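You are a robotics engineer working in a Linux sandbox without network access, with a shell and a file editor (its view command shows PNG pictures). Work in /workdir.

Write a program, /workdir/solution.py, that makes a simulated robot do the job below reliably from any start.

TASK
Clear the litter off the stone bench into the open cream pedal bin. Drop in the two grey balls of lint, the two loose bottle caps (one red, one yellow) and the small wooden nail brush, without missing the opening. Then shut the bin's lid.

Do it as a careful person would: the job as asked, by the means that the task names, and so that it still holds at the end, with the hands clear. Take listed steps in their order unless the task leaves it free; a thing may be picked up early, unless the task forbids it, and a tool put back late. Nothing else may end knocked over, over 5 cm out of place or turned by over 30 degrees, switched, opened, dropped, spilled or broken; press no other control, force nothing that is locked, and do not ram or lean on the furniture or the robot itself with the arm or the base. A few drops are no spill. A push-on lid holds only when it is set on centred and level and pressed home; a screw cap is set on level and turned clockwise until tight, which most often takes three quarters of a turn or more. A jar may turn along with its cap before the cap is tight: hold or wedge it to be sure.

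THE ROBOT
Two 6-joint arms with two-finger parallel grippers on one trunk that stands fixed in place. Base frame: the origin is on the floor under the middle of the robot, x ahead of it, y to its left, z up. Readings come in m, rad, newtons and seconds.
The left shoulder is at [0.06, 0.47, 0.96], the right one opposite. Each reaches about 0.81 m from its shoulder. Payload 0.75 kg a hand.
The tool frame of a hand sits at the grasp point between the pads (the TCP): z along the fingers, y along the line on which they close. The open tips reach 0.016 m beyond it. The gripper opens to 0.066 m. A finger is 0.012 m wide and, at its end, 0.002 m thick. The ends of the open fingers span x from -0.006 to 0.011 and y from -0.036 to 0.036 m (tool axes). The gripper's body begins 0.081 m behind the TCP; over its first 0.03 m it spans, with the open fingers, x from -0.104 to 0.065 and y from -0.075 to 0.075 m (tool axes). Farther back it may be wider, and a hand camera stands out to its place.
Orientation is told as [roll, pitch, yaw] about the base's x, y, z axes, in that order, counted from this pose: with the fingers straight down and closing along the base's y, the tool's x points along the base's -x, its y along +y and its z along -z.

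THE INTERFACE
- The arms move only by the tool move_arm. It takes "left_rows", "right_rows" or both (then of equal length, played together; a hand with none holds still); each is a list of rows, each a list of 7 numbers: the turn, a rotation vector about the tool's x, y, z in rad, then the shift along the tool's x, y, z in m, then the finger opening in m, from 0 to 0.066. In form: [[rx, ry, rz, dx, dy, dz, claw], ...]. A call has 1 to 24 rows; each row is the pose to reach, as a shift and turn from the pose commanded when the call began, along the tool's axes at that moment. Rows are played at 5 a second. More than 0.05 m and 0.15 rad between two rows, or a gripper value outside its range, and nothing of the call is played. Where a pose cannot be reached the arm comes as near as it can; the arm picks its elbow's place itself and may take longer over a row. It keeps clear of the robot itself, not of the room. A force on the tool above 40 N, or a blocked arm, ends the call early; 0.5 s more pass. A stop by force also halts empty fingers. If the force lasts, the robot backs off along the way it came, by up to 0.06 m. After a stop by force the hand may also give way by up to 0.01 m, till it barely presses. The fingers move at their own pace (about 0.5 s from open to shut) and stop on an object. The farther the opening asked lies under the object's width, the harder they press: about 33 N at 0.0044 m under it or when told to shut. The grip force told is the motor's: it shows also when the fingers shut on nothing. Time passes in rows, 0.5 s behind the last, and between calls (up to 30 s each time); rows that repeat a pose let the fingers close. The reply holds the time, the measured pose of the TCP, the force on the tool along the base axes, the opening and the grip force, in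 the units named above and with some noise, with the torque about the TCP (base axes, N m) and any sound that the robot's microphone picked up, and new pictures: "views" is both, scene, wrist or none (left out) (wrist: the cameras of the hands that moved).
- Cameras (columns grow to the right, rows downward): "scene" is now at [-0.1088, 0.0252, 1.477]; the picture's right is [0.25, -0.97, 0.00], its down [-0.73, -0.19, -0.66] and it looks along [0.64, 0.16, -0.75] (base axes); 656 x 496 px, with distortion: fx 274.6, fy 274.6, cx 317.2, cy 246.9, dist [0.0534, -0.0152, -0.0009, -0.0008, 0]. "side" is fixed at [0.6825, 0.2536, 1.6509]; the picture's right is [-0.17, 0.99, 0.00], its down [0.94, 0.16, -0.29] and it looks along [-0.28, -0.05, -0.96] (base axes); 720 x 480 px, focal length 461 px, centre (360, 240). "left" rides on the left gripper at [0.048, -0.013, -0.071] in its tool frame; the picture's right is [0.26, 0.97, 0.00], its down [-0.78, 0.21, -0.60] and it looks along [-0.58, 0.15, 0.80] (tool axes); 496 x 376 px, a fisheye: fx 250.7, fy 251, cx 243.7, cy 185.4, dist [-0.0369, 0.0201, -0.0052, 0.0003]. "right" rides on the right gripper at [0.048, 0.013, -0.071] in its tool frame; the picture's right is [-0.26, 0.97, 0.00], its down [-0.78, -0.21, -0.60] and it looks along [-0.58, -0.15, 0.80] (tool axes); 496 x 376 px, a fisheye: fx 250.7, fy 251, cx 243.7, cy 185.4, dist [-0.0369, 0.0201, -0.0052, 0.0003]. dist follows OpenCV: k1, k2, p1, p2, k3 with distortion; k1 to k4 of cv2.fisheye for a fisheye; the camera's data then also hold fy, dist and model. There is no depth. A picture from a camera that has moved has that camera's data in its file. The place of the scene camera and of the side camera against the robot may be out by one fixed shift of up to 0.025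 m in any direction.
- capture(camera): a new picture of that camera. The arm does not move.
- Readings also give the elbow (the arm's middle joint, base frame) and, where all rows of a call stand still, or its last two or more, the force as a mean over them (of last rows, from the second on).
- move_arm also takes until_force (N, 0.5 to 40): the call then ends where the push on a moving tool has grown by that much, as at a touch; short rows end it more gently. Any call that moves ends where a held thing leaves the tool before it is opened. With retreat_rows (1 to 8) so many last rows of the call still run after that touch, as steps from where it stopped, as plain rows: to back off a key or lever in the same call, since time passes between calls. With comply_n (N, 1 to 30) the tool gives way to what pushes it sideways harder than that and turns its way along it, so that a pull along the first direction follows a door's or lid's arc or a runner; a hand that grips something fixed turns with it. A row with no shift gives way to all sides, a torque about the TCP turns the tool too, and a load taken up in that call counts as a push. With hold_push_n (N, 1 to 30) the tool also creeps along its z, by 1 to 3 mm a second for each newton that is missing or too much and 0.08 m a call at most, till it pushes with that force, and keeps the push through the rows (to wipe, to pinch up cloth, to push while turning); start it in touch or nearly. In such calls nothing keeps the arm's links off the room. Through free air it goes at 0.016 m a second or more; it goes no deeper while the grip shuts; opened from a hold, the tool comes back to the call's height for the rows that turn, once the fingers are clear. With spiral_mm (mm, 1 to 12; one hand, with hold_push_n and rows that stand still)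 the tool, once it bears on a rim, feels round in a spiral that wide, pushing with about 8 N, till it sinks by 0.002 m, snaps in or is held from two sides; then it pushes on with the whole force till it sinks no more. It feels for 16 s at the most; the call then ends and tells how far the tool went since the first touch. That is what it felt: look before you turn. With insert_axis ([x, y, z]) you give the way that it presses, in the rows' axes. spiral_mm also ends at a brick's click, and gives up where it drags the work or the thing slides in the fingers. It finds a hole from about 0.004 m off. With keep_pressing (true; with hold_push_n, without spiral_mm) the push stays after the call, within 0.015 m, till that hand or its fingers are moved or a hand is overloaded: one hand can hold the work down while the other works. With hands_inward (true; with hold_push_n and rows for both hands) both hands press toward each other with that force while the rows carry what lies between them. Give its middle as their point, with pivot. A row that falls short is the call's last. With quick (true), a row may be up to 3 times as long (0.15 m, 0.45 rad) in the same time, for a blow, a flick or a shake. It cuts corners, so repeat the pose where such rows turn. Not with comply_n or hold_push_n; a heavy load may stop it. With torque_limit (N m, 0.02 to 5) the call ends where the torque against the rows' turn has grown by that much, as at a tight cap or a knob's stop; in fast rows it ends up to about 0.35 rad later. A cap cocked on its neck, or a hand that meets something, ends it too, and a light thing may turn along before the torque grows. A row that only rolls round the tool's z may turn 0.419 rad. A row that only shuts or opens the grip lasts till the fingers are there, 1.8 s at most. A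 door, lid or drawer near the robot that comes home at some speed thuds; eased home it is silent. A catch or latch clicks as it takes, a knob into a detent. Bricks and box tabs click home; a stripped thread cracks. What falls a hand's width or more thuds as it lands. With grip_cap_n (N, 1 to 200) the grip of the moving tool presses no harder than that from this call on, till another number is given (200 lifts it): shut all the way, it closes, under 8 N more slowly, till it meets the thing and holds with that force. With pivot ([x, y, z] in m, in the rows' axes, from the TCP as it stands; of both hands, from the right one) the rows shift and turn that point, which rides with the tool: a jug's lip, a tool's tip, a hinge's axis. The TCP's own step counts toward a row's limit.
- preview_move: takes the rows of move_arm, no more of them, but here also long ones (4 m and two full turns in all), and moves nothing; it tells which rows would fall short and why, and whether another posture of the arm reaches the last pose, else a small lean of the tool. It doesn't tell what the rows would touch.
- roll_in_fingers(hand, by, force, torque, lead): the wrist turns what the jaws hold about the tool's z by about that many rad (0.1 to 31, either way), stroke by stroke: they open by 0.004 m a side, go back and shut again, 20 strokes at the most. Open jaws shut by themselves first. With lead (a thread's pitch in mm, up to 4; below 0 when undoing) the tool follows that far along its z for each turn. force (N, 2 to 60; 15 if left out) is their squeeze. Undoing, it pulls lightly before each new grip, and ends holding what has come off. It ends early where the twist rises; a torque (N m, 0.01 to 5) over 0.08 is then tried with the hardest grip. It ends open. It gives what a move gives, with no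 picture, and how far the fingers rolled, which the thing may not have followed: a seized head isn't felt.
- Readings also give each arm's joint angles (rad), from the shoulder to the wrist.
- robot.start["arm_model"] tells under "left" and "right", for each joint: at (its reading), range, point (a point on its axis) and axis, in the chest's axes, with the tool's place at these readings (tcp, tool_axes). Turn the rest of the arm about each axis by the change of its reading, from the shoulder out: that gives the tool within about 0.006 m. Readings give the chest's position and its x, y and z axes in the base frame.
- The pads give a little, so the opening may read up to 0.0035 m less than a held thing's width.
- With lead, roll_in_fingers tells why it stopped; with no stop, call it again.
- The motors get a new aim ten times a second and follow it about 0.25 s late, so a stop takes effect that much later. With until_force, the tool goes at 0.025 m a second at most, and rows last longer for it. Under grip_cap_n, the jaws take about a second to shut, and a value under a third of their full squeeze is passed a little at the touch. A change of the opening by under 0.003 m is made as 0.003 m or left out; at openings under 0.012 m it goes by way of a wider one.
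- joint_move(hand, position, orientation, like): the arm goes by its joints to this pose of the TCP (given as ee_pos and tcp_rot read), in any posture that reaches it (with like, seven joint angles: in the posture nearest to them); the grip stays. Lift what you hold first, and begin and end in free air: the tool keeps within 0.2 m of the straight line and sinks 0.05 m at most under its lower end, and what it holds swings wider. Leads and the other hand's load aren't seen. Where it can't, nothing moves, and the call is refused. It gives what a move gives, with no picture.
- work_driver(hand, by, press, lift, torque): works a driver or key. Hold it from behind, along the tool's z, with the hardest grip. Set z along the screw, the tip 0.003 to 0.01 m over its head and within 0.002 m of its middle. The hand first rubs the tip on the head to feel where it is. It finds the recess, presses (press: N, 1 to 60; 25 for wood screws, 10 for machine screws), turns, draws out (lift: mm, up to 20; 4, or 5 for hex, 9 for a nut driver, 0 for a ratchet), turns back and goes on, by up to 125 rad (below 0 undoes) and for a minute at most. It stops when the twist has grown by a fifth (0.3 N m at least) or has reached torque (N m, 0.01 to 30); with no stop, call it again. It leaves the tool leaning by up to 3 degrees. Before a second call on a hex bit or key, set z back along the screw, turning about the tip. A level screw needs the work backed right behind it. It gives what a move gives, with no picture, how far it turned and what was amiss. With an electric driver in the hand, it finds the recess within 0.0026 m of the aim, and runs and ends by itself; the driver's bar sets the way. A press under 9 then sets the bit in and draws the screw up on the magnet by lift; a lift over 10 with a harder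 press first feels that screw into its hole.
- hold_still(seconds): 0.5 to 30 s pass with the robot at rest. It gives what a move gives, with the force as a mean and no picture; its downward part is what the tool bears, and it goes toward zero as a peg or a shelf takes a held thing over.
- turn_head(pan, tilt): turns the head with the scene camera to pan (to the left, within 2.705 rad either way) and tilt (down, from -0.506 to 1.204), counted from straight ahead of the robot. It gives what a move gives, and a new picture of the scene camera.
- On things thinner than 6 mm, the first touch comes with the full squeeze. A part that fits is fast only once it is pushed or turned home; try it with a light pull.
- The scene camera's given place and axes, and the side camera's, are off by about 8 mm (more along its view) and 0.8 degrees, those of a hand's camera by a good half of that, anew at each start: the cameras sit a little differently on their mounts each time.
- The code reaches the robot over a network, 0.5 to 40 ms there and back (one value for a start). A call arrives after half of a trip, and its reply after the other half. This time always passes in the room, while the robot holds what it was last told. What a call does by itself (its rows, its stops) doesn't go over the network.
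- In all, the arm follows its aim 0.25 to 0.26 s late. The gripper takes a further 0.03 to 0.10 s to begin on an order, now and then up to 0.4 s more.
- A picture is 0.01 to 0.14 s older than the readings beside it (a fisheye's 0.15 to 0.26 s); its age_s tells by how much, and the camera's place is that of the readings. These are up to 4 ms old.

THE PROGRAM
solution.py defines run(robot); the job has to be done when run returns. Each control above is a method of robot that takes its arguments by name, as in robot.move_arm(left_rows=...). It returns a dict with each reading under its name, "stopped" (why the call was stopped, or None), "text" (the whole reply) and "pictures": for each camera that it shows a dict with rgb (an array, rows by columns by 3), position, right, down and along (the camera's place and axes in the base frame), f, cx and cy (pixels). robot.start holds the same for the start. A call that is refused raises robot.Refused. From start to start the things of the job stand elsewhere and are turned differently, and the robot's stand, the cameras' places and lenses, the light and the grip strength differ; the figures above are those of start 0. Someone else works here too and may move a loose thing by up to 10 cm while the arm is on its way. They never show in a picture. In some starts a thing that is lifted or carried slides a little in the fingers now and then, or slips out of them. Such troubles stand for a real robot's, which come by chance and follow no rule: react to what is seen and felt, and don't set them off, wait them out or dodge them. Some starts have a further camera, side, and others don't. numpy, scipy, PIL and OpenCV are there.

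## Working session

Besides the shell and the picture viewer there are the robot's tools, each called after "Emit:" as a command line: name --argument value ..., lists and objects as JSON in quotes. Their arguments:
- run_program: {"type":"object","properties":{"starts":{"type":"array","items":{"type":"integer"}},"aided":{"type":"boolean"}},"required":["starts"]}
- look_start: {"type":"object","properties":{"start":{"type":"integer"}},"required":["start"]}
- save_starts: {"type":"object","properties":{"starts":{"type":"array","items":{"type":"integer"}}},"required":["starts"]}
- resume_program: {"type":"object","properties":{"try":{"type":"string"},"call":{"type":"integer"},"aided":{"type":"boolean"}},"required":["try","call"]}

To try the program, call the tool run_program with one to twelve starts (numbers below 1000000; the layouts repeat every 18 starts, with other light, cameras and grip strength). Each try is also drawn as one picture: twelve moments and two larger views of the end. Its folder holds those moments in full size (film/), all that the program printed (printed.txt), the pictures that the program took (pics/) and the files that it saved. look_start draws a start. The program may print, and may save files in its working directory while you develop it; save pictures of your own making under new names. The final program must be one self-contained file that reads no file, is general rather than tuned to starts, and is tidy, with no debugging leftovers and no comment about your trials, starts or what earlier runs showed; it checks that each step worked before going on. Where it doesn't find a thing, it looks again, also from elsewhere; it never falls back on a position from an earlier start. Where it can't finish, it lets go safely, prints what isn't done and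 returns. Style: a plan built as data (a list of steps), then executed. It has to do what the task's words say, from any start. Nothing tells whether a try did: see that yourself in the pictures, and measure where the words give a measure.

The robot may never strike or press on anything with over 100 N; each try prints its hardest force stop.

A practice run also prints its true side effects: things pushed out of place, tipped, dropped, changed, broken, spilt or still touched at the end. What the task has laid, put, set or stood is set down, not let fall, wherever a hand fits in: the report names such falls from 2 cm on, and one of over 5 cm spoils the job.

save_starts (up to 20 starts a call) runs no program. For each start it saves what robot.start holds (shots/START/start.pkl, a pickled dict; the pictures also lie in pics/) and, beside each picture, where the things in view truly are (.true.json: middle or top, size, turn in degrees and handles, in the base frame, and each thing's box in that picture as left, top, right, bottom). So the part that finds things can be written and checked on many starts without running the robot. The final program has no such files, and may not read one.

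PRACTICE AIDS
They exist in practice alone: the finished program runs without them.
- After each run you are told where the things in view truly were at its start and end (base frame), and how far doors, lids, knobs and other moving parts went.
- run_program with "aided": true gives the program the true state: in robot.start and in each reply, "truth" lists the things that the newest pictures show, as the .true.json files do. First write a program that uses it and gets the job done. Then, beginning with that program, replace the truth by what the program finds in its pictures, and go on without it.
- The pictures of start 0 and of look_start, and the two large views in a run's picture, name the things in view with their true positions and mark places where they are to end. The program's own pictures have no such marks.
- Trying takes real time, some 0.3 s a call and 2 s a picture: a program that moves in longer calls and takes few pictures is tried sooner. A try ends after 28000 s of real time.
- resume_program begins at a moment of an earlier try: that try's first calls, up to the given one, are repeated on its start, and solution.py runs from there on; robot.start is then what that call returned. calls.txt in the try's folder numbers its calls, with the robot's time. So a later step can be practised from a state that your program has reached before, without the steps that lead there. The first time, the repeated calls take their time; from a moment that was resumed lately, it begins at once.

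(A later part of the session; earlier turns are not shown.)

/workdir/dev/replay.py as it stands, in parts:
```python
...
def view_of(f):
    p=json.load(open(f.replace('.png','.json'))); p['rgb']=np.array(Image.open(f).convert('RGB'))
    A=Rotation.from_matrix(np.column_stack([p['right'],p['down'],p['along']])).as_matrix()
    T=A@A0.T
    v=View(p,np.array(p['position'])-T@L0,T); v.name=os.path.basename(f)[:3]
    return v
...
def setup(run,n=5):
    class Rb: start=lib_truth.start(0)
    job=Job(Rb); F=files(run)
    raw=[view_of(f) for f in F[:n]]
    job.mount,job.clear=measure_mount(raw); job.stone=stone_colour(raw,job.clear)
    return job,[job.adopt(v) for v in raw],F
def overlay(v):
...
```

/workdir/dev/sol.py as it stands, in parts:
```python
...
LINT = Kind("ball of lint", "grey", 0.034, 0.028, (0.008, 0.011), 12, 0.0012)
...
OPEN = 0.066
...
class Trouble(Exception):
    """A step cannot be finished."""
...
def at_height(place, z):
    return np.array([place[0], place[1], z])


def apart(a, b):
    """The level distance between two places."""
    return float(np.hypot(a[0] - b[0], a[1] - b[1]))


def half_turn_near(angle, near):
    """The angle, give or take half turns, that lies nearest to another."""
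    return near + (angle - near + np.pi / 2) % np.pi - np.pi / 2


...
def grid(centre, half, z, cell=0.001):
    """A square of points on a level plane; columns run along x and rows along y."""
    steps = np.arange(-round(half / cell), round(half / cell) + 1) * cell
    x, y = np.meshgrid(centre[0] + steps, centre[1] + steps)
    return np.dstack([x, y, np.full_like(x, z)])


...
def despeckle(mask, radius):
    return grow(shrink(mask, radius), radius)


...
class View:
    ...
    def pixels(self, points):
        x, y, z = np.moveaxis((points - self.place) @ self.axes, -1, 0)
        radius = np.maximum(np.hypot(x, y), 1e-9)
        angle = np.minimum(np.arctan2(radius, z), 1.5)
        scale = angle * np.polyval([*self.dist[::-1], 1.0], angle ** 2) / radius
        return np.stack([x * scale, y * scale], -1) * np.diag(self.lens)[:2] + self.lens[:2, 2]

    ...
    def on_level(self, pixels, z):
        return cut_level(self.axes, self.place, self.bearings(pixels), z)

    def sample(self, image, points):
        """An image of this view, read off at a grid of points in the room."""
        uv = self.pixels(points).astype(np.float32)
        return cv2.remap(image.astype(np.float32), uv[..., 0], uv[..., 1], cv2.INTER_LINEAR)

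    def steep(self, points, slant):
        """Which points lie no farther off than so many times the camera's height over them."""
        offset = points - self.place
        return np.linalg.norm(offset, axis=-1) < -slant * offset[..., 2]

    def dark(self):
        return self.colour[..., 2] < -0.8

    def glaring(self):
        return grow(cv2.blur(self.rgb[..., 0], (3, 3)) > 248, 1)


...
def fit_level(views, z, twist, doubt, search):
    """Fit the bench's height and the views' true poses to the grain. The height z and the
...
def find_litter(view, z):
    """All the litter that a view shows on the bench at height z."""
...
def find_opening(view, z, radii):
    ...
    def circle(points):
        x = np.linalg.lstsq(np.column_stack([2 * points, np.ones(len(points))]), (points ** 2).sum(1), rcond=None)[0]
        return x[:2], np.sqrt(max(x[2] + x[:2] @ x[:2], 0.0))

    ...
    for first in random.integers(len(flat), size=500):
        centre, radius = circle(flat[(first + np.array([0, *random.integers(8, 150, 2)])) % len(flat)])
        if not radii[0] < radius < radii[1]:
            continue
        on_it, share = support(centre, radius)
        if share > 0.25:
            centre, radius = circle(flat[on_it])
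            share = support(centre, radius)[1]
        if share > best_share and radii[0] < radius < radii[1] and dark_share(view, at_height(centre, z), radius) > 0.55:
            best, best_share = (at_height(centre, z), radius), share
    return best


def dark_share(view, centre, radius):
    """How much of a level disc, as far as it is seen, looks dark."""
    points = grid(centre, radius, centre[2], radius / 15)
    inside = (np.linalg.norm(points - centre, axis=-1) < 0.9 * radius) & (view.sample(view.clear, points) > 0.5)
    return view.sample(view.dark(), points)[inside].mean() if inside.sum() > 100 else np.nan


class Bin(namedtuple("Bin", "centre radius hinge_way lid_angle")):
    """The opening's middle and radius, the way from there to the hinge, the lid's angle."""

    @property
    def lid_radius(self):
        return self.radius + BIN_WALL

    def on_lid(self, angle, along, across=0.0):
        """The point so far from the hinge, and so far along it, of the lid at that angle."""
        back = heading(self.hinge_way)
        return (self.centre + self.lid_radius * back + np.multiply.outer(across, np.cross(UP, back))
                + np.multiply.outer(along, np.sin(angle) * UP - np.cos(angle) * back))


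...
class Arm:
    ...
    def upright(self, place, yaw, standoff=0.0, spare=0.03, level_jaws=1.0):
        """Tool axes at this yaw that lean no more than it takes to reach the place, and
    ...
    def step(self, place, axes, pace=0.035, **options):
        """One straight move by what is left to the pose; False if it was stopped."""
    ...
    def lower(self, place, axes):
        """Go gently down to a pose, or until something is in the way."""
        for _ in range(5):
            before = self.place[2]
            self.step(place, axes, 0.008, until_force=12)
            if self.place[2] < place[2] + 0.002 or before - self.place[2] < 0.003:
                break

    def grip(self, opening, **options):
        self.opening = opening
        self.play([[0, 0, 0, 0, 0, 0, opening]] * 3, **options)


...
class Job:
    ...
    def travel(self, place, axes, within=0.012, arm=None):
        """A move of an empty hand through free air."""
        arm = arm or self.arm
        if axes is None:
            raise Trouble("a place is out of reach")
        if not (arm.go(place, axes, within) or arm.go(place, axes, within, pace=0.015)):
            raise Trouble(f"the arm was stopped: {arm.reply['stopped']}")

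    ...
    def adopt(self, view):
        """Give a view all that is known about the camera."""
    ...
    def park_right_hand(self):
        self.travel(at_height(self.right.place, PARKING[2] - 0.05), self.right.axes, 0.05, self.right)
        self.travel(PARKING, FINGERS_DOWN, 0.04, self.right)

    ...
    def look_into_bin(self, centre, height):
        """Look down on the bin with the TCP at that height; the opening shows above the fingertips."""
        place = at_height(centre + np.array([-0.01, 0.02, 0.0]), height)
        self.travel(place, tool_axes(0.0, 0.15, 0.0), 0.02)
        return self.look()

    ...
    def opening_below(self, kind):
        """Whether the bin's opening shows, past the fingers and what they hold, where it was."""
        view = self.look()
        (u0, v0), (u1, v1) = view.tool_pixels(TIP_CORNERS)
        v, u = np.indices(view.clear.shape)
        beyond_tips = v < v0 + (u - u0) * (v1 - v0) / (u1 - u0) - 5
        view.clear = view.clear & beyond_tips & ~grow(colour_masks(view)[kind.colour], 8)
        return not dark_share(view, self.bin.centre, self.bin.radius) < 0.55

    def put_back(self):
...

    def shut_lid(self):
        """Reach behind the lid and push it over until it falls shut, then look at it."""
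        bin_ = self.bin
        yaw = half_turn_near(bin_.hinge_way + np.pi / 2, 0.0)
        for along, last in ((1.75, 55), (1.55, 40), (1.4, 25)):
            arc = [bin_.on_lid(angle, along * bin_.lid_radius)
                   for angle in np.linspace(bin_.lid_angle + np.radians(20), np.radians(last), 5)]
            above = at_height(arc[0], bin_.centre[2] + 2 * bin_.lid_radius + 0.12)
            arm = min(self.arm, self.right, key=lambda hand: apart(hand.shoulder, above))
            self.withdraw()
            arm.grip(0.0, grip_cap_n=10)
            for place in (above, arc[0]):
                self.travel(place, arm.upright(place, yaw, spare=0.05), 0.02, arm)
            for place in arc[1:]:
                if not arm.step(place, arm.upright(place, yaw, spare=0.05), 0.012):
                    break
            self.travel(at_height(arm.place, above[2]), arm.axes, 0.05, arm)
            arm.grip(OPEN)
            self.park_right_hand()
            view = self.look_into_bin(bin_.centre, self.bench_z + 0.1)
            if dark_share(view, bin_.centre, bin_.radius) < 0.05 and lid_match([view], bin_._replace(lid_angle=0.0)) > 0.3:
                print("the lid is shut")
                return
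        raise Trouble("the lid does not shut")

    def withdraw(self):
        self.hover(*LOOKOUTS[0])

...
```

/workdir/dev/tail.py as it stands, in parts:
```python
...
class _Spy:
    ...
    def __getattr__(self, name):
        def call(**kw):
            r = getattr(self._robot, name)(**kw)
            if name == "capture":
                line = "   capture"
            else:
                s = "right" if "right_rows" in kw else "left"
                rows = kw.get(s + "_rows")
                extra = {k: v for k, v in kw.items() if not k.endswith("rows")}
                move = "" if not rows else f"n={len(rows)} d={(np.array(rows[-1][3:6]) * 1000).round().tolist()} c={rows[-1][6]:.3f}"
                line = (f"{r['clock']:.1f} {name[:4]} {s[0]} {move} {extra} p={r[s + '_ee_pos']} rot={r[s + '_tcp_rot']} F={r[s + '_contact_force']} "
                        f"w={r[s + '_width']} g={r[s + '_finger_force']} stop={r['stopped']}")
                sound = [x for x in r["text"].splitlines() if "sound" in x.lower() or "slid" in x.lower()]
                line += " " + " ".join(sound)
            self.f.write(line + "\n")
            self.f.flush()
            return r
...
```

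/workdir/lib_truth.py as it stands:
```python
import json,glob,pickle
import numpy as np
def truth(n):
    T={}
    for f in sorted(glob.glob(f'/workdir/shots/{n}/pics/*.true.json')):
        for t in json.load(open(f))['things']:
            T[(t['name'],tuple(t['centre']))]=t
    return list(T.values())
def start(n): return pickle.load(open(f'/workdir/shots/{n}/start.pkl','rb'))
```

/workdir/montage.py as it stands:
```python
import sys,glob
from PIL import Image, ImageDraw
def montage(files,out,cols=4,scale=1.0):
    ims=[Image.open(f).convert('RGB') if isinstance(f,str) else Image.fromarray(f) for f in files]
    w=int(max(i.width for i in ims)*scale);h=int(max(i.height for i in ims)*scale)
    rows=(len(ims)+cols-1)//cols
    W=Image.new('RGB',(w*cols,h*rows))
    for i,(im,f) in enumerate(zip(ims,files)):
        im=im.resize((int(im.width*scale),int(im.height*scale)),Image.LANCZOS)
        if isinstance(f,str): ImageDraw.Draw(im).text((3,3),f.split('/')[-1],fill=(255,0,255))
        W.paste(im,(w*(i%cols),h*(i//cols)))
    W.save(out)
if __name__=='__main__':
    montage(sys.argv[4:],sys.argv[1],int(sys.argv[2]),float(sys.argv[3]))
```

View /workdir/o.png

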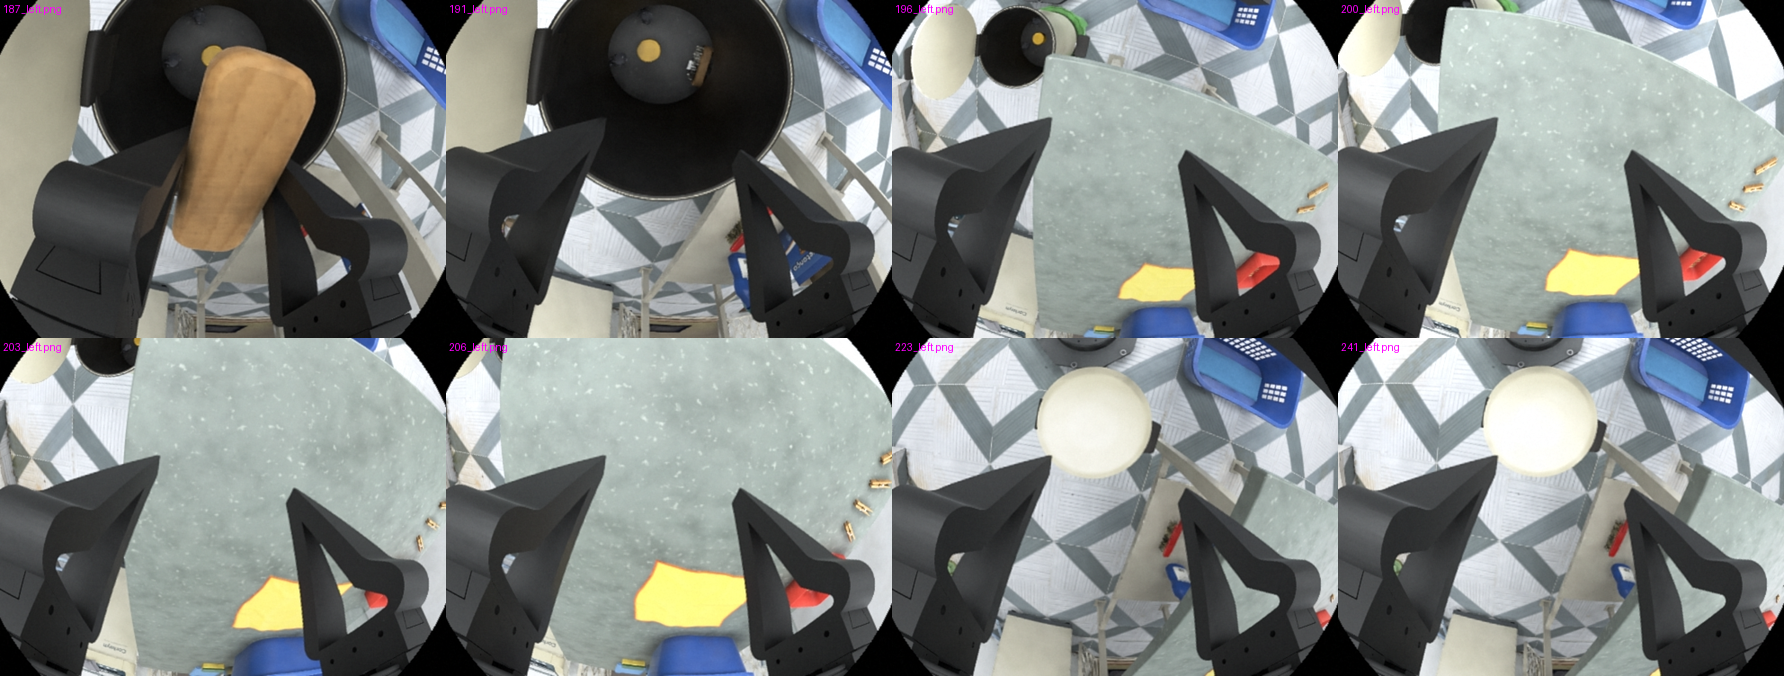

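```bash
cd /workdir && python3 - <<'EOF'
p='dev/sol.py'; s=open(p).read()
def rep(a,b,n=1):
    global s
    assert s.count(a)==n,(a,s.count(a))
    s=s.replace(a,b)
def cut(a,b,new=''):
    global s
    i=s.index(a); j=s.index(b,i)
    s=s[:i]+new+s[j:]
cut("    def shut_lid(","    def withdraw",'''    def push_lid(self, along, last):
        """Reach behind the lid, so many radii from its hinge, and push it to that angle."""
        bin_ = self.bin
        arc = [bin_.on_lid(angle, along * bin_.lid_radius)
               for angle in np.linspace(max(bin_.lid_angle, np.pi / 2) + 0.5, last, 8)]
        above = at_height(arc[0], bin_.centre[2] + 2 * bin_.lid_radius + 0.1)
        arm = min(self.arm, self.right, key=lambda hand: apart(hand.shoulder, above))
        yaw = half_turn_near(bin_.hinge_way + np.pi / 2, 0.0)
        arc = [place for place in arc if arm.upright(place, yaw) is not None]
        if len(arc) < 4:
            raise Trouble("the lid is out of reach")
        axes = arm.upright(max(arc, key=lambda place: np.linalg.norm(place - arm.shoulder)), yaw)
        self.withdraw()
        arm.grip(0.0, grip_cap_n=10)
        for place in (above, arc[0]):
            self.travel(place, axes, 0.02, arm)
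        for place in arc[1:]:
            if not arm.step(place, axes, 0.012):
                break
        self.travel(at_height(arm.place, above[2]), axes, 0.05, arm)
        arm.grip(OPEN)
        self.park_right_hand()

    def shut_lid(self):
        """Tip the lid over so that it falls shut, and see that it covers the opening."""
        for along, last in ((1.45, 0.9), (1.2, 0.65), (1.45, 0.4)):
            self.push_lid(along, last)
            view = self.look_into_bin(self.bin.centre, self.bench_z + 0.1)
            if covered_share(view, view.colour[..., 2] > -0.45, self.bin.centre, self.bin.radius) > 0.93:
                print("the lid is shut")
                return
        raise Trouble("the lid does not shut")

''')
cut("def dark_share(","class Bin",'''def covered_share(view, mask, centre, radius):
    """How much of a level disc, as far as it is seen, a mask covers."""
    points = grid(centre, radius, centre[2], radius / 15)
    inside = (np.linalg.norm(points - centre, axis=-1) < 0.9 * radius) & (view.sample(view.clear, points) > 0.5)
    return view.sample(mask, points)[inside].mean() if inside.sum() > 60 else np.nan


''')
rep("""        if share > best_share and radii[0] < radius < radii[1] and dark_share(view, at_height(centre, z), radius) > 0.55:
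            best, best_share = (at_height(centre, z), radius), share
""","""        centre = at_height(centre, z)
        if share > best_share and radii[0] < radius < radii[1] and covered_share(view, dark, centre, radius) > 0.55:
            best, best_share = (centre, radius), share
""")
rep("""        return not dark_share(view, self.bin.centre, self.bin.radius) < 0.55
""","""        print("DBG dark", covered_share(view, view.dark(), self.bin.centre, self.bin.radius))
        return not covered_share(view, view.dark(), self.bin.centre, self.bin.radius) < 0.55
""")
cut("        for _ in range(5):\n            before","    def grip(",'''        # Near full stretch the joints' friction alone can pass for a light touch.
        for force in (12, 20, 28):
            self.step(place, axes, 0.008, until_force=force)
            if self.place[2] < place[2] + 0.004:
                break

''')
open(p,'w').write(s)
p='dev/tail.py'; s=open(p).read()
rep('"sound" in x.lower()','"heard" in x.lower()')
open(p,'w').write(s)
EOF
cat dev/sol.py dev/tail.py > solution.py; python3 -c "import ast;ast.parse(open('solution.py').read())"
```

```text
(no output)
```

Emit:
run_program --starts '[102,103,104,105,106,107]'

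```text
start 102: the program ran to its end; ended at 244 s after 199 calls; force stops 0; side effects: none; picture: runs/009_start102/film.png
truly, at the start (base frame, m): ball of lint middle [0.398, 0.371, 0.858]; pedal bin middle [0.4, 0.13, 0.372], turned -180.0 degrees; ball of lint middle [0.48, 0.367, 0.859]; lid middle [0.4, 0.45, 0.864], turned -90.0 degrees; lid middle [0.49, 0.45, 0.868], turned -90.0 degrees; nail brush middle [0.585, 0.375, 0.867], turned -91.0 degrees; pedal bin lid middle [0.4, -0.018, 0.674], turned to 94.0 degrees (shut 0.0, open 94.0)
truly, at the end (base frame, m): ball of lint middle [0.325, 0.175, 0.232]; pedal bin middle [0.4, 0.13, 0.372], turned -180.0 degrees; ball of lint middle [0.497, 0.141, 0.233]; lid middle [0.397, 0.149, 0.238], turned -87.0 degrees; lid middle [0.401, 0.151, 0.242], turned -90.0 degrees; nail brush middle [0.461, 0.14, 0.242], turned 80.0 degrees; pedal bin lid middle [0.4, 0.131, 0.563], turned to -0.0 degrees (shut 0.0, open 94.0)
truly, parts that move: pedal bin lid turns from 0 (shut) to 94 (open) degrees: 94 at the start, -0 to 94 on the way, -0 at the end; pedal turns from 0 (shut) to 6 (open) degrees: -0 at the start, -0 to -0 on the way, -0 at the end
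bench at height 0.851 with: ball of lint, red cap, ball of lint, yellow cap, nail brush
bin's rim at [0.399 0.141 0.54 ], radius 0.116, hinge towards 270 degrees, lid at 102
ball of lint at [0.4   0.371 0.851], reached within [-1.1  1.2  2. ] mm
DBG dark 1.0
DBG dark 1.0
the ball of lint is in the bin
ball of lint at [0.481 0.368 0.852], reached within [0.3 0.3 1.2] mm
DBG dark 1.0
DBG dark 1.0
the ball of lint is in the bin
red cap at [0.401 0.449 0.851], reached within [0.8 0.2 0.1] mm
DBG dark 0.9078103
DBG dark 0.9887993
the red cap is in the bin
yellow cap at [0.491 0.45  0.852], reached within [-1.5 -0.1 -0.2] mm
DBG dark 0.87094843
DBG dark 0.98578095
the yellow cap is in the bin
nail brush at [0.584 0.375 0.851], reached within [-1.7 -1.1 -4.4] mm
DBG dark 0.98142123
DBG dark 1.0
the nail brush is in the bin
the lid is shut
all done

start 103: the program ran to its end; ended at 236 s after 199 calls; force stops 0; side effects: none; picture: runs/009_start103/film.png
truly, at the start (base frame, m): ball of lint middle [0.448, 0.421, 0.858]; pedal bin middle [0.45, 0.18, 0.372], turned -180.0 degrees; ball of lint middle [0.53, 0.417, 0.859]; lid middle [0.45, 0.5, 0.864], turned -90.0 degrees; lid middle [0.54, 0.5, 0.868], turned -90.0 degrees; nail brush middle [0.735, 0.492, 0.867], turned 118.0 degrees; pedal bin lid middle [0.45, 0.032, 0.674], turned to 94.0 degrees (shut 0.0, open 94.0)
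truly, at the end (base frame, m): ball of lint middle [0.448, 0.269, 0.232]; pedal bin middle [0.45, 0.18, 0.372], turned -180.0 degrees; ball of lint middle [0.496, 0.118, 0.233]; lid middle [0.493, 0.247, 0.238], turned -131.0 degrees; lid middle [0.495, 0.246, 0.242], turned -139.0 degrees; nail brush middle [0.385, 0.136, 0.273], turned 23.0 degrees; pedal bin lid middle [0.45, 0.181, 0.563], turned to -0.0 degrees (shut 0.0, open 94.0)
truly, parts that move: pedal bin lid turns from 0 (shut) to 94 (open) degrees: 94 at the start, -0 to 94 on the way, -0 at the end; pedal turns from 0 (shut) to 6 (open) degrees: -0 at the start, -0 to -0 on the way, -0 at the end
bench at height 0.848 with: ball of lint, red cap, ball of lint, yellow cap, nail brush
bin's rim at [0.445 0.169 0.53 ], radius 0.119, hinge towards 273 degrees, lid at 98
ball of lint at [0.452 0.417 0.849], reached within [0.4 0.8 0.7] mm
DBG dark 1.0
DBG dark 1.0
the ball of lint is in the bin
ball of lint at [0.533 0.414 0.849], reached within [-0.3 -1.2 -0.5] mm
DBG dark 1.0
DBG dark 1.0
the ball of lint is in the bin
red cap at [0.452 0.5   0.849], reached within [ 0.3  0.5 -0.1] mm
DBG dark 0.98571914
DBG dark 0.98062015
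the red cap is in the bin
yellow cap at [0.542 0.501 0.85 ], reached within [-0.3  0.9  0.2] mm
DBG dark 0.8796626
DBG dark 0.9707031
the yellow cap is in the bin
nail brush at [0.743 0.493 0.853], reached within [-0.2  0.7 -2.2] mm
DBG dark 0.98411995
DBG dark 0.9748483
the nail brush is in the bin
the lid is shut
all done

start 104: the program ran to its end; ended at 288 s after 241 calls; force stops 0; side effects: none; picture: runs/009_start104/film.png
truly, at the start (base frame, m): ball of lint middle [0.448, 0.421, 0.858]; pedal bin middle [0.45, 0.18, 0.372], turned 180.0 degrees; ball of lint middle [0.53, 0.417, 0.859]; lid middle [0.45, 0.5, 0.864], turned -90.0 degrees; lid middle [0.54, 0.5, 0.868], turned -90.0 degrees; nail brush middle [0.721, 0.467, 0.867], turned -106.0 degrees; pedal bin lid middle [0.45, 0.032, 0.674], turned to 94.0 degrees (shut 0.0, open 94.0)
truly, at the end (base frame, m): ball of lint middle [0.406, 0.211, 0.232]; pedal bin middle [0.45, 0.18, 0.372], turned 180.0 degrees; ball of lint middle [0.493, 0.112, 0.233]; lid middle [0.456, 0.189, 0.238], turned -93.0 degrees; lid middle [0.458, 0.189, 0.242], turned -101.0 degrees; nail brush middle [0.382, 0.214, 0.245], turned -106.0 degrees; pedal bin lid middle [0.45, 0.181, 0.563], turned to -0.0 degrees (shut 0.0, open 94.0)
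truly, parts that move: pedal bin lid turns from 0 (shut) to 94 (open) degrees: 94 at the start, -0 to 94 on the way, -0 at the end; pedal turns from 0 (shut) to 6 (open) degrees: -0 at the start, -0 to -0 on the way, -0 at the end
bench at height 0.852 with: ball of lint, red cap, nail brush, ball of lint, yellow cap
bin's rim at [0.457 0.181 0.53 ], radius 0.119, hinge towards 270 degrees, lid at 102
ball of lint at [0.451 0.419 0.852], reached within [-0.1 -0.4  0.1] mm
DBG dark 1.0
DBG dark 1.0
the ball of lint is in the bin
ball of lint at [0.532 0.417 0.853], reached within [ 1.1 -0.8 -0.8] mm
DBG dark 1.0
DBG dark 1.0
the ball of lint is in the bin
red cap at [0.451 0.499 0.852], reached within [-0.4 -0.2 -1.4] mm
DBG dark 0.85914737
DBG dark 0.93283814
the red cap is in the bin
yellow cap at [0.541 0.499 0.852], reached within [ 1.5 -0.6 -0.4] mm
DBG dark 0.82643807
DBG dark 0.9488189
the yellow cap is in the bin
nail brush at [0.72  0.468 0.853], reached within [-1.8  0.8  0.1] mm
DBG dark 0.535101
the bin is not where it was
bin's rim at [0.455 0.181 0.549], radius 0.114, hinge towards 270 degrees, lid at 98
nail brush at [0.72  0.466 0.853], reached within [ 0.8 -0.8 -0.7] mm
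DBG dark 0.8277141
DBG dark 0.98351645
the nail brush is in the bin
the lid is shut
all done

start 105: the program ran to its end; ended at 482 s after 490 calls; force stops 0; side effects: none; picture: runs/009_start105/film.png
truly, at the start (base frame, m): ball of lint middle [0.398, 0.371, 0.858]; pedal bin middle [0.4, 0.13, 0.372], turned 180.0 degrees; ball of lint middle [0.48, 0.367, 0.859]; lid middle [0.4, 0.45, 0.864], turned -90.0 degrees; lid middle [0.49, 0.45, 0.868], turned -90.0 degrees; nail brush middle [0.655, 0.348, 0.867], turned 159.0 degrees; pedal bin lid middle [0.4, -0.018, 0.674], turned to 94.0 degrees (shut 0.0, open 94.0)
truly, at the end (base frame, m): ball of lint middle [0.306, 0.157, 0.233]; pedal bin middle [0.4, 0.13, 0.372], turned 180.0 degrees; ball of lint middle [0.43, 0.035, 0.236]; lid middle [0.378, 0.142, 0.238], turned -85.0 degrees; lid middle [0.382, 0.139, 0.242], turned -79.0 degrees; nail brush middle [0.365, 0.197, 0.241], turned -150.0 degrees; pedal bin lid middle [0.4, 0.131, 0.563], turned to -0.0 degrees (shut 0.0, open 94.0)
truly, parts that move: pedal bin lid turns from 0 (shut) to 94 (open) degrees: 94 at the start, -0 to 94 on the way, -0 at the end; pedal turns from 0 (shut) to 6 (open) degrees: -0 at the start, -0 to -0 on the way, -0 at the end
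bench at height 0.844 with: ball of lint, nail brush, ball of lint, ball of lint, red cap, ball of lint, yellow cap
bin's rim at [0.377 0.142 0.53 ], radius 0.119, hinge towards 273 degrees, lid at 110
ball of lint at [0.401 0.366 0.846], reached within [ 0.9 -1.8  1.8] mm
DBG dark 1.0
DBG dark 1.0
the ball of lint is in the bin
ball of lint at [0.483 0.365 0.846], reached within [ 0.8 -1.6  1.3] mm
DBG dark 1.0
DBG dark 1.0
the ball of lint is in the bin
red cap at [0.403 0.447 0.846], reached within [ 0.4 -1.  -1. ] mm
DBG dark 0.8747043
DBG dark 0.9311741
the red cap is in the bin
yellow cap at [0.493 0.45  0.846], reached within [-0.2 -0.3  2.5] mm
DBG dark 0.80371547
DBG dark 0.971564
the yellow cap is in the bin
nail brush at [0.662 0.35  0.846], reached within [-3.   0.9  0.9] mm
DBG dark 0.9893868
DBG dark 1.0
the nail brush is in the bin
ball of lint at [0.342 0.644 0.846], reached within [ 0.3 -0.5 -0.5] mm
the ball of lint is not in the fingers
the lid is shut
not done: throw away the ball of lint

start 106: the program ran to its end; ended at 234 s after 194 calls; force stops 0; side effects: none; picture: runs/009_start106/film.png
truly, at the start (base frame, m): ball of lint middle [0.448, 0.421, 0.858]; pedal bin middle [0.45, 0.18, 0.372], turned 180.0 degrees; ball of lint middle [0.53, 0.417, 0.859]; lid middle [0.45, 0.5, 0.864], turned -90.0 degrees; lid middle [0.54, 0.5, 0.868], turned -90.0 degrees; nail brush middle [0.695, 0.578, 0.867], turned -6.0 degrees; pedal bin lid middle [0.45, 0.032, 0.674], turned to 94.0 degrees (shut 0.0, open 94.0)
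truly, at the end (base frame, m): ball of lint middle [0.415, 0.214, 0.232]; pedal bin middle [0.45, 0.18, 0.372], turned 180.0 degrees; ball of lint middle [0.49, 0.1, 0.233]; lid middle [0.426, 0.179, 0.238], turned -95.0 degrees; lid middle [0.431, 0.179, 0.242], turned -90.0 degrees; nail brush middle [0.441, 0.174, 0.277], turned 14.0 degrees; pedal bin lid middle [0.45, 0.181, 0.563], turned to -0.0 degrees (shut 0.0, open 94.0)
truly, parts that move: pedal bin lid turns from 0 (shut) to 94 (open) degrees: 94 at the start, -0 to 94 on the way, -0 at the end; pedal turns from 0 (shut) to 6 (open) degrees: -0 at the start, -0 to -0 on the way, -0 at the end
bench at height 0.848 with: ball of lint, red cap, ball of lint, yellow cap, nail brush
bin's rim at [0.442 0.159 0.565], radius 0.109, hinge towards 276 degrees, lid at 98
ball of lint at [0.451 0.416 0.849], reached within [ 1.7 -1.1 -1. ] mm
DBG dark 1.0
DBG dark 1.0
the ball of lint is in the bin
ball of lint at [0.532 0.413 0.85 ], reached within [ 1.1  0.9 -1.8] mm
DBG dark 1.0
DBG dark 1.0
the ball of lint is in the bin
red cap at [0.452 0.5   0.849], reached within [-0.4  1.2  1.4] mm
DBG dark 0.9617624
DBG dark 0.98523986
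the red cap is in the bin
yellow cap at [0.542 0.5   0.85 ], reached within [ 0.8 -0.8  1.2] mm
DBG dark 0.952082
DBG dark 0.96800345
the yellow cap is in the bin
nail brush at [0.699 0.582 0.852], reached within [-2.3  1.   6. ] mm
DBG dark nan
DBG dark 1.0
the nail brush is in the bin
the lid is shut
all done

start 107: the program ran to its end; ended at 245 s after 207 calls; force stops 0; side effects: none; picture: runs/009_start107/film.png
truly, at the start (base frame, m): ball of lint middle [0.398, 0.371, 0.858]; pedal bin middle [0.4, 0.13, 0.372], turned -180.0 degrees; ball of lint middle [0.48, 0.367, 0.859]; lid middle [0.4, 0.45, 0.864], turned -90.0 degrees; lid middle [0.49, 0.45, 0.868], turned -90.0 degrees; nail brush middle [0.596, 0.48, 0.867], turned 81.0 degrees; pedal bin lid middle [0.4, -0.018, 0.674], turned to 94.0 degrees (shut 0.0, open 94.0)
truly, at the end (base frame, m): ball of lint middle [0.384, 0.226, 0.232]; pedal bin middle [0.4, 0.13, 0.372], turned 180.0 degrees; ball of lint middle [0.447, 0.073, 0.233]; lid middle [0.397, 0.13, 0.238], turned -76.0 degrees; lid middle [0.395, 0.129, 0.242], turned -77.0 degrees; nail brush middle [0.395, 0.131, 0.277], turned 14.0 degrees; pedal bin lid middle [0.4, 0.131, 0.563], turned to -0.0 degrees (shut 0.0, open 94.0)
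truly, parts that move: pedal bin lid turns from 0 (shut) to 94 (open) degrees: 94 at the start, -0 to 94 on the way, -0 at the end; pedal turns from 0 (shut) to 6 (open) degrees: -0 at the start, -0 to -0 on the way, -0 at the end
bench at height 0.850 with: ball of lint, red cap, ball of lint, yellow cap, nail brush
bin's rim at [0.398 0.115 0.547], radius 0.116, hinge towards 276 degrees, lid at 110
ball of lint at [0.401 0.367 0.851], reached within [0.9 0.2 0.6] mm
DBG dark 1.0
DBG dark 1.0
the ball of lint is in the bin
ball of lint at [0.483 0.364 0.852], reached within [-1.2 -2.   0.8] mm
DBG dark 1.0
DBG dark 1.0
the ball of lint is in the bin
red cap at [0.401 0.449 0.851], reached within [ 0.9  0.  -0.8] mm
DBG dark 0.84614545
DBG dark 0.9641694
the red cap is in the bin
yellow cap at [0.491 0.449 0.851], reached within [-0.3 -0.9 -1.5] mm
DBG dark 0.89426523
DBG dark 0.9622642
the yellow cap is in the bin
nail brush at [0.551 0.531 0.851], reached within [ 0.9 -0.1  0.4] mm
DBG dark 0.90539044
DBG dark 1.0
the nail brush is in the bin
the lid is shut
all done
```

```bash
cd /workdir && cat > dev/t14.py <<'EOF'
from replay import *
run=sys.argv[1]
job,vs,F=setup(run)
print(job.mount,job.stone)
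z=fit_level(vs[1:],0.85,np.zeros(3),(0.05,0.08),22); z=fit_level(vs[1:],z,np.zeros(3),(0.05,0.08),6)
print(z); job.twist=np.median([v.twist for v in vs[1:]],0)
for v in vs[1:]: print('    ',v.name,np.degrees(v.twist).round(1),(v.shift*1000).round(1),[(s.kind.colour,s.place[:2].round(3).tolist(),round(s.length*1000),round(s.width*1000),bool(s.whole)) for s in find_litter(v,z)])
ims=[overlay(v) for v in vs[1:]]
for f in F[5:]:
    v=job.adopt(view_of(f))
    if v.tcp[1]<0.3 or v.tcp[2]<0.89: continue
    bad=[s for s in find_litter(v,z) if s.kind is LINT and s.whole and min(apart(s.place,t) for t in [(.448,.421),(.53,.417),(.398,.371),(.48,.367)])>0.025]
    if bad:
        print(v.name,v.tcp.round(2),[(s.place[:2].round(3).tolist(),round(s.length*1000),round(s.width*1000)) for s in bad])
        im=overlay(v)
        for s in bad: cv2.circle(im,tuple(int(x) for x in v.pixels(s.place)),25,(255,0,255),2)
        ims.append(im)
montage(ims[:12],'o.png',4,0.95)
EOF
python3 dev/t14.py 009_start105; grep -h heard runs/009*/log.txt | grep " r " | cut -c1-200
```

```text
[-0.0071  0.0056  0.0028] [-0.0195  0.0479  5.2099]
0.8437783389338002
     008 [ 6.3 -0.6 -1.8] [1.4 1.  0.4] [('grey', [0.486, 0.364], 36, 26, True), ('grey', [0.346, 0.702], 38, 19, True), ('grey', [0.402, 0.366], 35, 24, True), ('grey', [0.345, 0.506], 33, 19, True), ('red', [0.402, 0.446], 34, 33, True), ('wood', [0.66, 0.344], 97, 34, True)]
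     011 [ 6.3  0.7 -1.7] [-1.4  1.3  0.2] [('grey', [0.348, 0.854], 39, 24, True), ('grey', [0.485, 0.365], 32, 25, False), ('grey', [0.402, 0.367], 35, 24, True), ('red', [0.403, 0.447], 34, 33, True)]
     015 [ 6.3 -0.2 -1.6] [ 1.3 -1.5 -0.7] [('grey', [0.486, 0.364], 37, 25, True), ('yellow', [0.495, 0.446], 49, 45, True), ('wood', [0.662, 0.347], 95, 32, False)]
     018 [ 6.1  1.4 -1.2] [-1.4 -0.8  0.2] [('grey', [0.486, 0.366], 36, 22, False)]
039 [0.4  0.36 0.91] [([0.463, 0.298], 35, 30)]
075 [0.48 0.36 0.94] [([0.559, 0.283], 43, 38)]
079 [0.48 0.36 0.91] [([0.543, 0.303], 46, 40)]
112 [0.4  0.45 0.91] [([0.349, 0.545], 49, 26)]
173 [0.36 0.42 1.07] [([0.339, 0.708], 41, 23), ([0.34, 0.507], 38, 20)]
206 [0.36 0.42 1.06] [([0.34, 0.709], 40, 22), ([0.341, 0.508], 37, 21)]
209 [0.43 0.49 1.06] [([0.35, 0.851], 39, 25)]
225 [0.35 0.85 0.98] [([0.364, 0.987], 32, 19), ([0.364, 0.829], 28, 17)]
246 [0.36 0.42 1.06] [([0.337, 0.701], 43, 24), ([0.338, 0.503], 40, 22)]
255 [0.34 0.7  0.98] [([0.354, 0.7], 48, 22)]
258 [0.35 0.7  0.94] [([0.356, 0.696], 32, 16)]
262 [0.35 0.69 0.91] [([0.35, 0.681], 37, 20)]
268 [0.35 0.68 0.99] [([0.359, 0.844], 32, 19), ([0.362, 0.681], 31, 17)]
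276 [0.35 0.63 0.98] [([0.355, 0.648], 41, 20)]
281 [0.35 0.65 0.94] [([0.352, 0.654], 39, 19)]
284 [0.35 0.65 0.91] [([0.346, 0.647], 44, 22)]
301 [0.36 0.42 1.05] [([0.338, 0.699], 38, 21), ([0.339, 0.503], 37, 21)]
310 [0.34 0.7  0.98] [([0.354, 0.699], 47, 23)]
319 [0.35 0.7  0.98] [([0.36, 0.704], 34, 18)]
323 [0.36 0.7  0.94] [([0.358, 0.701], 29, 16)]
326 [0.35 0.7  0.91] [([0.352, 0.689], 35, 20)]
330 [0.35 0.69 0.94] [([0.352, 0.683], 43, 28)]
344 [0.36 0.42 1.06] [([0.338, 0.705], 42, 23), ([0.339, 0.506], 39, 23)]
354 [0.34 0.71 0.98] [([0.354, 0.704], 48, 24)]
357 [0.35 0.7  0.94] [([0.355, 0.699], 34, 17)]
360 [0.35 0.7  0.91] [([0.35, 0.684], 38, 19)]
366 [0.35 0.68 0.99] [([0.357, 0.687], 40, 19)]
369 [0.36 0.69 0.94] [([0.357, 0.687], 33, 17)]
382 [0.36 0.42 1.06] [([0.339, 0.703], 45, 24), ([0.339, 0.506], 38, 25)]
391 [0.34 0.7  0.98] [([0.355, 0.702], 47, 25)]
400 [0.35 0.7  0.98] [([0.361, 0.706], 34, 20)]
408 [0.35 0.65 0.98] [([0.355, 0.659], 44, 20)]
412 [0.35 0.66 0.94] [([0.353, 0.663], 36, 16)]
421 [0.35 0.66 0.98] [([0.358, 0.828], 32, 17), ([0.362, 0.668], 29, 18)]
430 [0.35 0.62 0.98] [([0.353, 0.637], 44, 19)]
434 [0.35 0.64 0.94] [([0.351, 0.645], 41, 19)]
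437 [0.35 0.64 0.91] [([0.346, 0.641], 43, 26)]
446 [0.34 0.64 0.99] [([0.352, 0.652], 49, 23)]
452 [0.35 0.65 0.98] [([0.356, 0.664], 39, 18)]
456 [0.36 0.66 0.94] [([0.354, 0.667], 35, 17)]
459 [0.35 0.66 0.91] [([0.348, 0.661], 42, 25)]
468 [0.35 0.66 0.99] [([0.355, 0.668], 43, 20)]
471 [0.35 0.67 0.94] [([0.355, 0.671], 36, 17)]
474 [0.35 0.67 0.91] [([0.349, 0.664], 40, 25)]
479 [0.35 0.66 0.95] [([0.35, 0.66], 48, 23)]
483 [0.35 0.66 0.91] [([0.347, 0.653], 47, 30)]
487 [0.34 0.65 0.95] [([0.348, 0.65], 51, 26)]
491 [0.34 0.65 0.91] [([0.346, 0.646], 46, 29)]
503 [0.34 0.64 0.99] [([0.352, 0.655], 47, 23)]
506 [0.35 0.65 0.94] [([0.353, 0.659], 38, 18)]
227.6 move r n=4 d=[9.0, 19.0, 31.0] c=0.000 {} p=[0.4007, 0.0641, 0.7192] rot=[0.585, -0.355, 0.004] F=[-12.2, -16.0, 8.6] w=0.0 g=0.0 stop=None heard: thud
221.4 move r n=4 d=[8.0, 21.0, 28.0] c=0.000 {} p=[0.448, 0.1124, 0.7041] rot=[0.622, -0.628, 0.056] F=[-5.5, -20.5, 10.1] w=0.0 g=0.0 stop=None heard: thud
272.5 move r n=3 d=[15.0, 13.0, 30.0] c=0.000 {} p=[0.4568, 0.1081, 0.7238] rot=[0.761, -0.726, 0.016] F=[-9.3, -17.1, 11.0] w=0.0004 g=0.2 stop=None heard: thud
466.0 move r n=4 d=[9.0, 23.0, 32.0] c=0.000 {} p=[0.381, 0.0547, 0.7138] rot=[0.557, -0.278, 0.058] F=[-10.3, -13.7, 7.9] w=0.0 g=15.9 stop=None heard: thud
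218.3 move r n=3 d=[9.0, 17.0, 26.0] c=0.000 {} p=[0.4456, 0.1198, 0.7193] rot=[0.772, -0.799, 0.101] F=[-8.2, -20.0, 10.2] w=0.0 g=0.0 stop=None heard: thud
228.5 move r n=4 d=[4.0, 31.0, 25.0] c=0.000 {} p=[0.4026, 0.0675, 0.7144] rot=[0.382, -0.351, 0.105] F=[-11.6, -19.5, 6.9] w=0.0008 g=0.0 stop=None heard: thud
```

View /workdir/o.png

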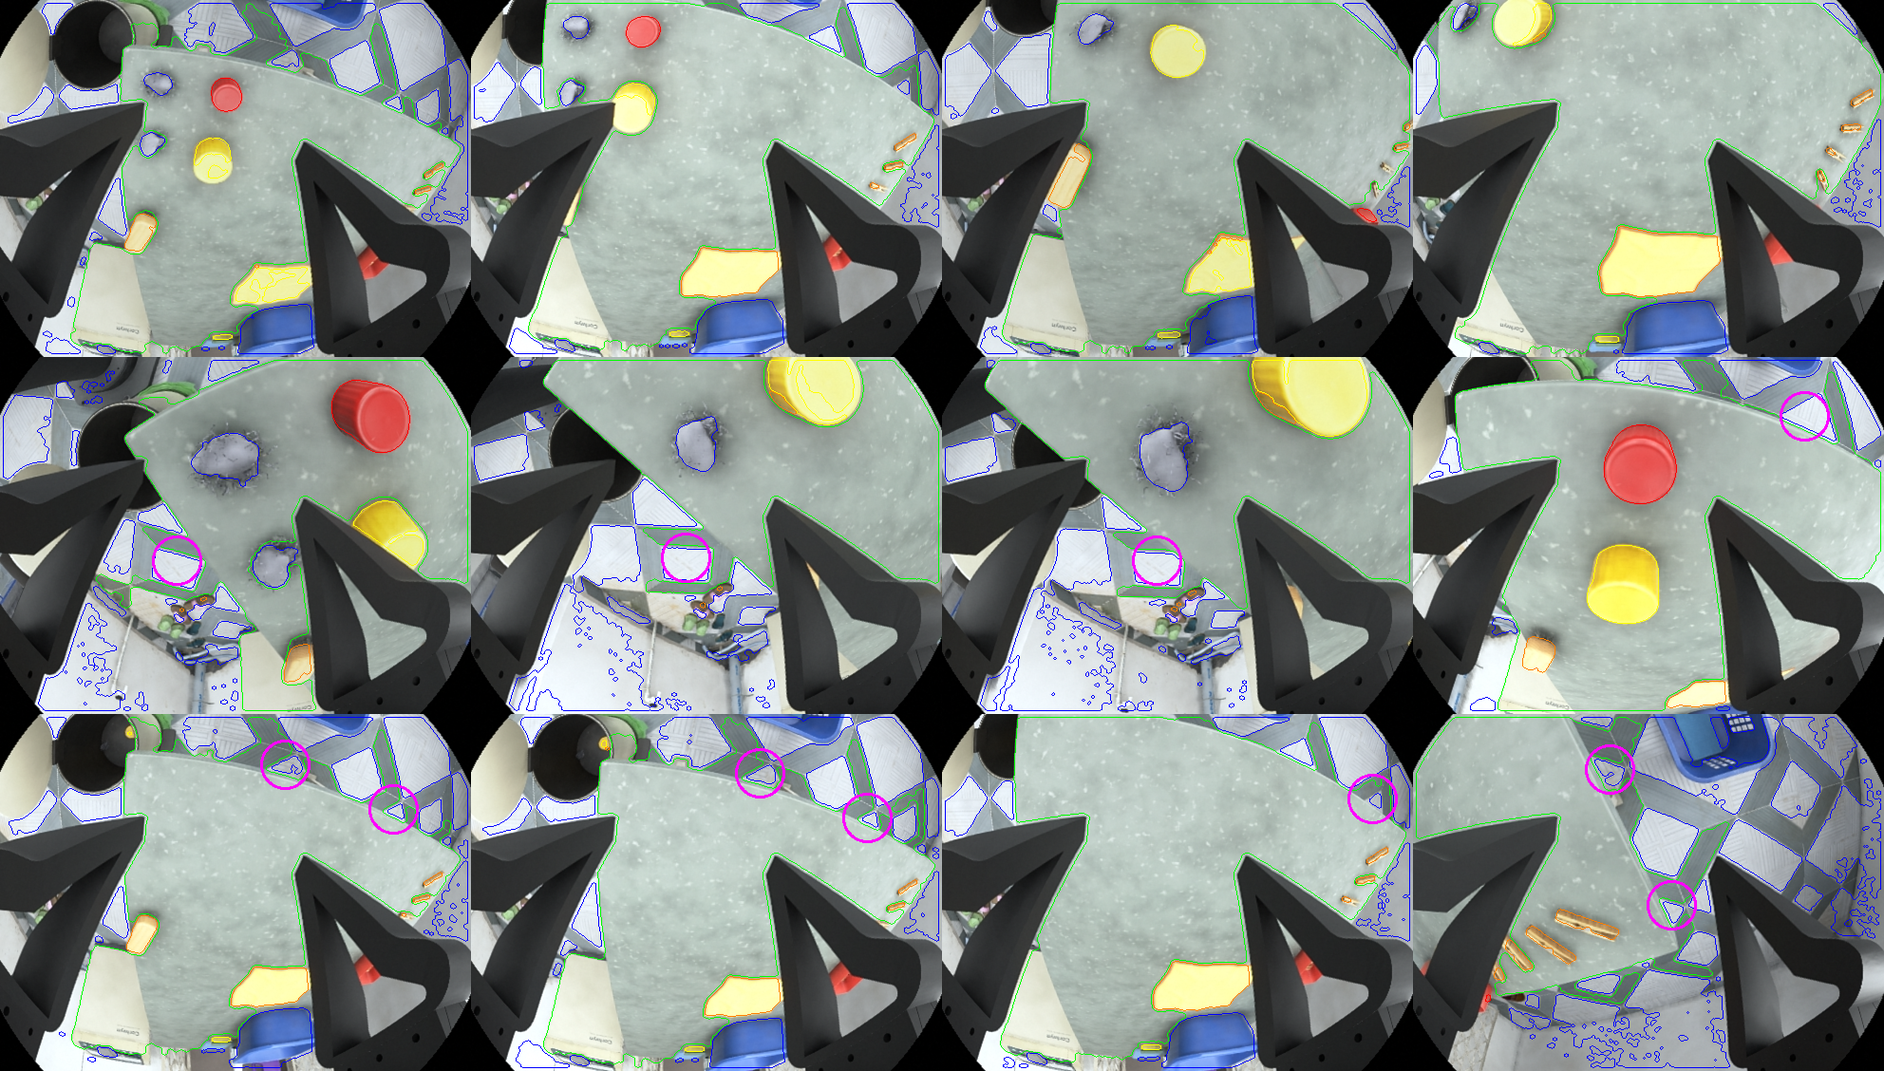

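```bash
cd /workdir && cat > dev/data.py <<'EOF'
from replay import *
import re,pickle
def runs(pats):
    out=[]
    for p in pats: out+=sorted(os.path.basename(d) for d in glob.glob(f'/workdir/runs/{p}*'))
    return out
def prepared(run):
    job,vs,F=setup(run+'/../'+run if False else run)
    z=fit_level(vs[1:],0.85,np.zeros(3),(0.05,0.08),22); z=fit_level(vs[1:],z,np.zeros(3),(0.05,0.08),6)
    job.twist=np.median([v.twist for v in vs[1:]],0); job.bench_z=z
    return job,vs,F
EOF
cat > dev/t15.py <<'EOF'
from data import *
for run in runs(['008','009']):
    job,vs,F=prepared(run)
    V=[job.adopt(view_of(f)) for f in F[:60]]
    out=[]
    for i in range(5,len(V)-2):
        a,b,c=V[i:i+3]
        if 0.97<a.tcp[2]<1.01 and 0.025<a.tcp[2]-b.tcp[2]<0.06 and 0.02<b.tcp[2]-c.tcp[2]<0.05 and c.tcp[1]>0.3 and apart(a.tcp,c.tcp)<0.06:
            z=fit_level([a,b,c],job.bench_z,job.twist,(0.02,0.02),10)
            out.append(z and round(z*1000-850,1))
    H={'y':[],'w':[]}
    for v in V:
        if v.tcp[1]<0.3 or v.tcp[2]<0.9: continue
        warmth,green,light=np.moveaxis(v.colour,-1,0)
        gl=v.glaring(); warm=v.clear&(warmth>np.where(gl,0.17,0.27))&(light>-1.1)&(green>-0.12*warmth)
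        lab,n=ndimage.label(despeckle(warm,2))
        for k in range(1,n+1):
            m=lab==k
            if m.sum()<400: continue
            c=at_height(v.on_level(np.argwhere(m).mean(0)[::-1],0.875)[0],0.875)
            t=m&~gl
            if t.sum()<5: t=m
            hue=green[t].sum()/warmth[t].sum()
            if min(apart(c,(.54,.5)),apart(c,(.49,.45)))<0.025: H['y'].append((hue,np.median(warmth[m]),np.percentile(warmth[m],95)))
            elif 0.54<c[0]<0.76 and 0.3<c[1]<0.6 and v.steep(c,2): H['w'].append((hue,np.median(warmth[m]),np.percentile(warmth[m],95)))
    print(run,job.stone.round(2),np.degrees(job.twist).round(1),'survey',round(job.bench_z*1000-850,1),'picks',[float(o) for o in out])
    for k in H: print('     ',k,len(H[k]),np.min(H[k],0).round(2),np.median(H[k],0).round(2),np.max(H[k],0).round(2))
EOF
python3 dev/t15.py
```

```text
008_start100 [-0.1   0.02  5.01] [3.9 1.  0.6] survey -3.7 picks [3.9, 4.3, 1.4, 4.1, 4.4, 5.1]
      y 17 [0.33 0.75 0.85] [0.35 0.95 1.5 ] [0.36 1.3  1.67]
      w 19 [0.05 0.5  0.58] [0.08 0.53 0.62] [0.1  0.59 0.66]
008_start101 [-0.02  0.05  5.08] [-0.9  2.  -0.4] survey 0.2 picks [5.5, 4.9, 3.2, 6.0, 5.8]
      y 16 [0.27 0.52 0.75] [0.29 0.75 1.44] [0.36 1.13 1.68]
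      w 14 [0.04 0.43 0.54] [0.07 0.47 0.62] [0.11 0.57 0.67]
009_start102 [0.04 0.04 4.85] [ 1.5 -1.3 -0.8] survey 0.7 picks [3.0, 8.0, 2.9, 7.5, 2.4]
      y 16 [0.28 0.9  1.13] [0.35 1.1  1.44] [0.36 1.4  1.74]
      w 18 [0.03 0.54 0.61] [0.06 0.57 0.66] [0.08 0.61 0.67]
009_start103 [0.02 0.02 4.83] [1.4 1.6 2. ] survey -2.0 picks [2.6, 4.8, 3.7, 6.6, 7.8]
      y 17 [0.32 0.9  1.08] [0.35 1.18 1.61] [0.35 1.41 1.75]
      w 10 [0.03 0.55 0.64] [0.05 0.57 0.65] [0.05 0.59 0.65]
009_start104 [0.11 0.05 5.01] [-0.6 -0.4  1.4] survey 2.1 picks [3.2, 6.0, 3.0, 3.8, 4.1, 4.8]
      y 17 [0.29 0.63 0.84] [0.34 0.82 1.54] [0.38 1.24 1.74]
      w 15 [0.04 0.44 0.54] [0.1  0.48 0.59] [0.13 0.59 0.64]
009_start105 [-0.02  0.05  5.21] [ 6.3  0.2 -1.6] survey -6.2 picks [5.0, 6.3, 4.0, 5.8, 3.2, 7.6]
      y 17 [0.31 0.31 0.5 ] [0.35 0.48 1.35] [0.38 1.01 1.64]
      w 13 [0.07 0.27 0.48] [0.13 0.33 0.54] [0.17 0.52 0.6 ]
009_start106 [-0.08  0.05  4.93] [ 0.4  4.1 -1. ] survey -2.4 picks [5.9, 7.7, 4.9, 10.8, 11.6]
      y 16 [0.28 0.85 1.02] [0.34 1.07 1.54] [0.36 1.33 1.7 ]
      w 14 [0.04 0.52 0.61] [0.06 0.55 0.64] [0.07 0.63 0.67]
009_start107 [0.15 0.04 5.14] [-0.1  0.9  3.9] survey 0.2 picks [3.2, 5.9, 2.5, 3.5, 4.3]
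      y 17 [0.27 0.37 0.52] [0.32 0.56 1.32] [0.39 0.97 1.7 ]
      w 19 [0.03 0.3  0.44] [0.06 0.38 0.56] [0.16 0.54 0.66]
```

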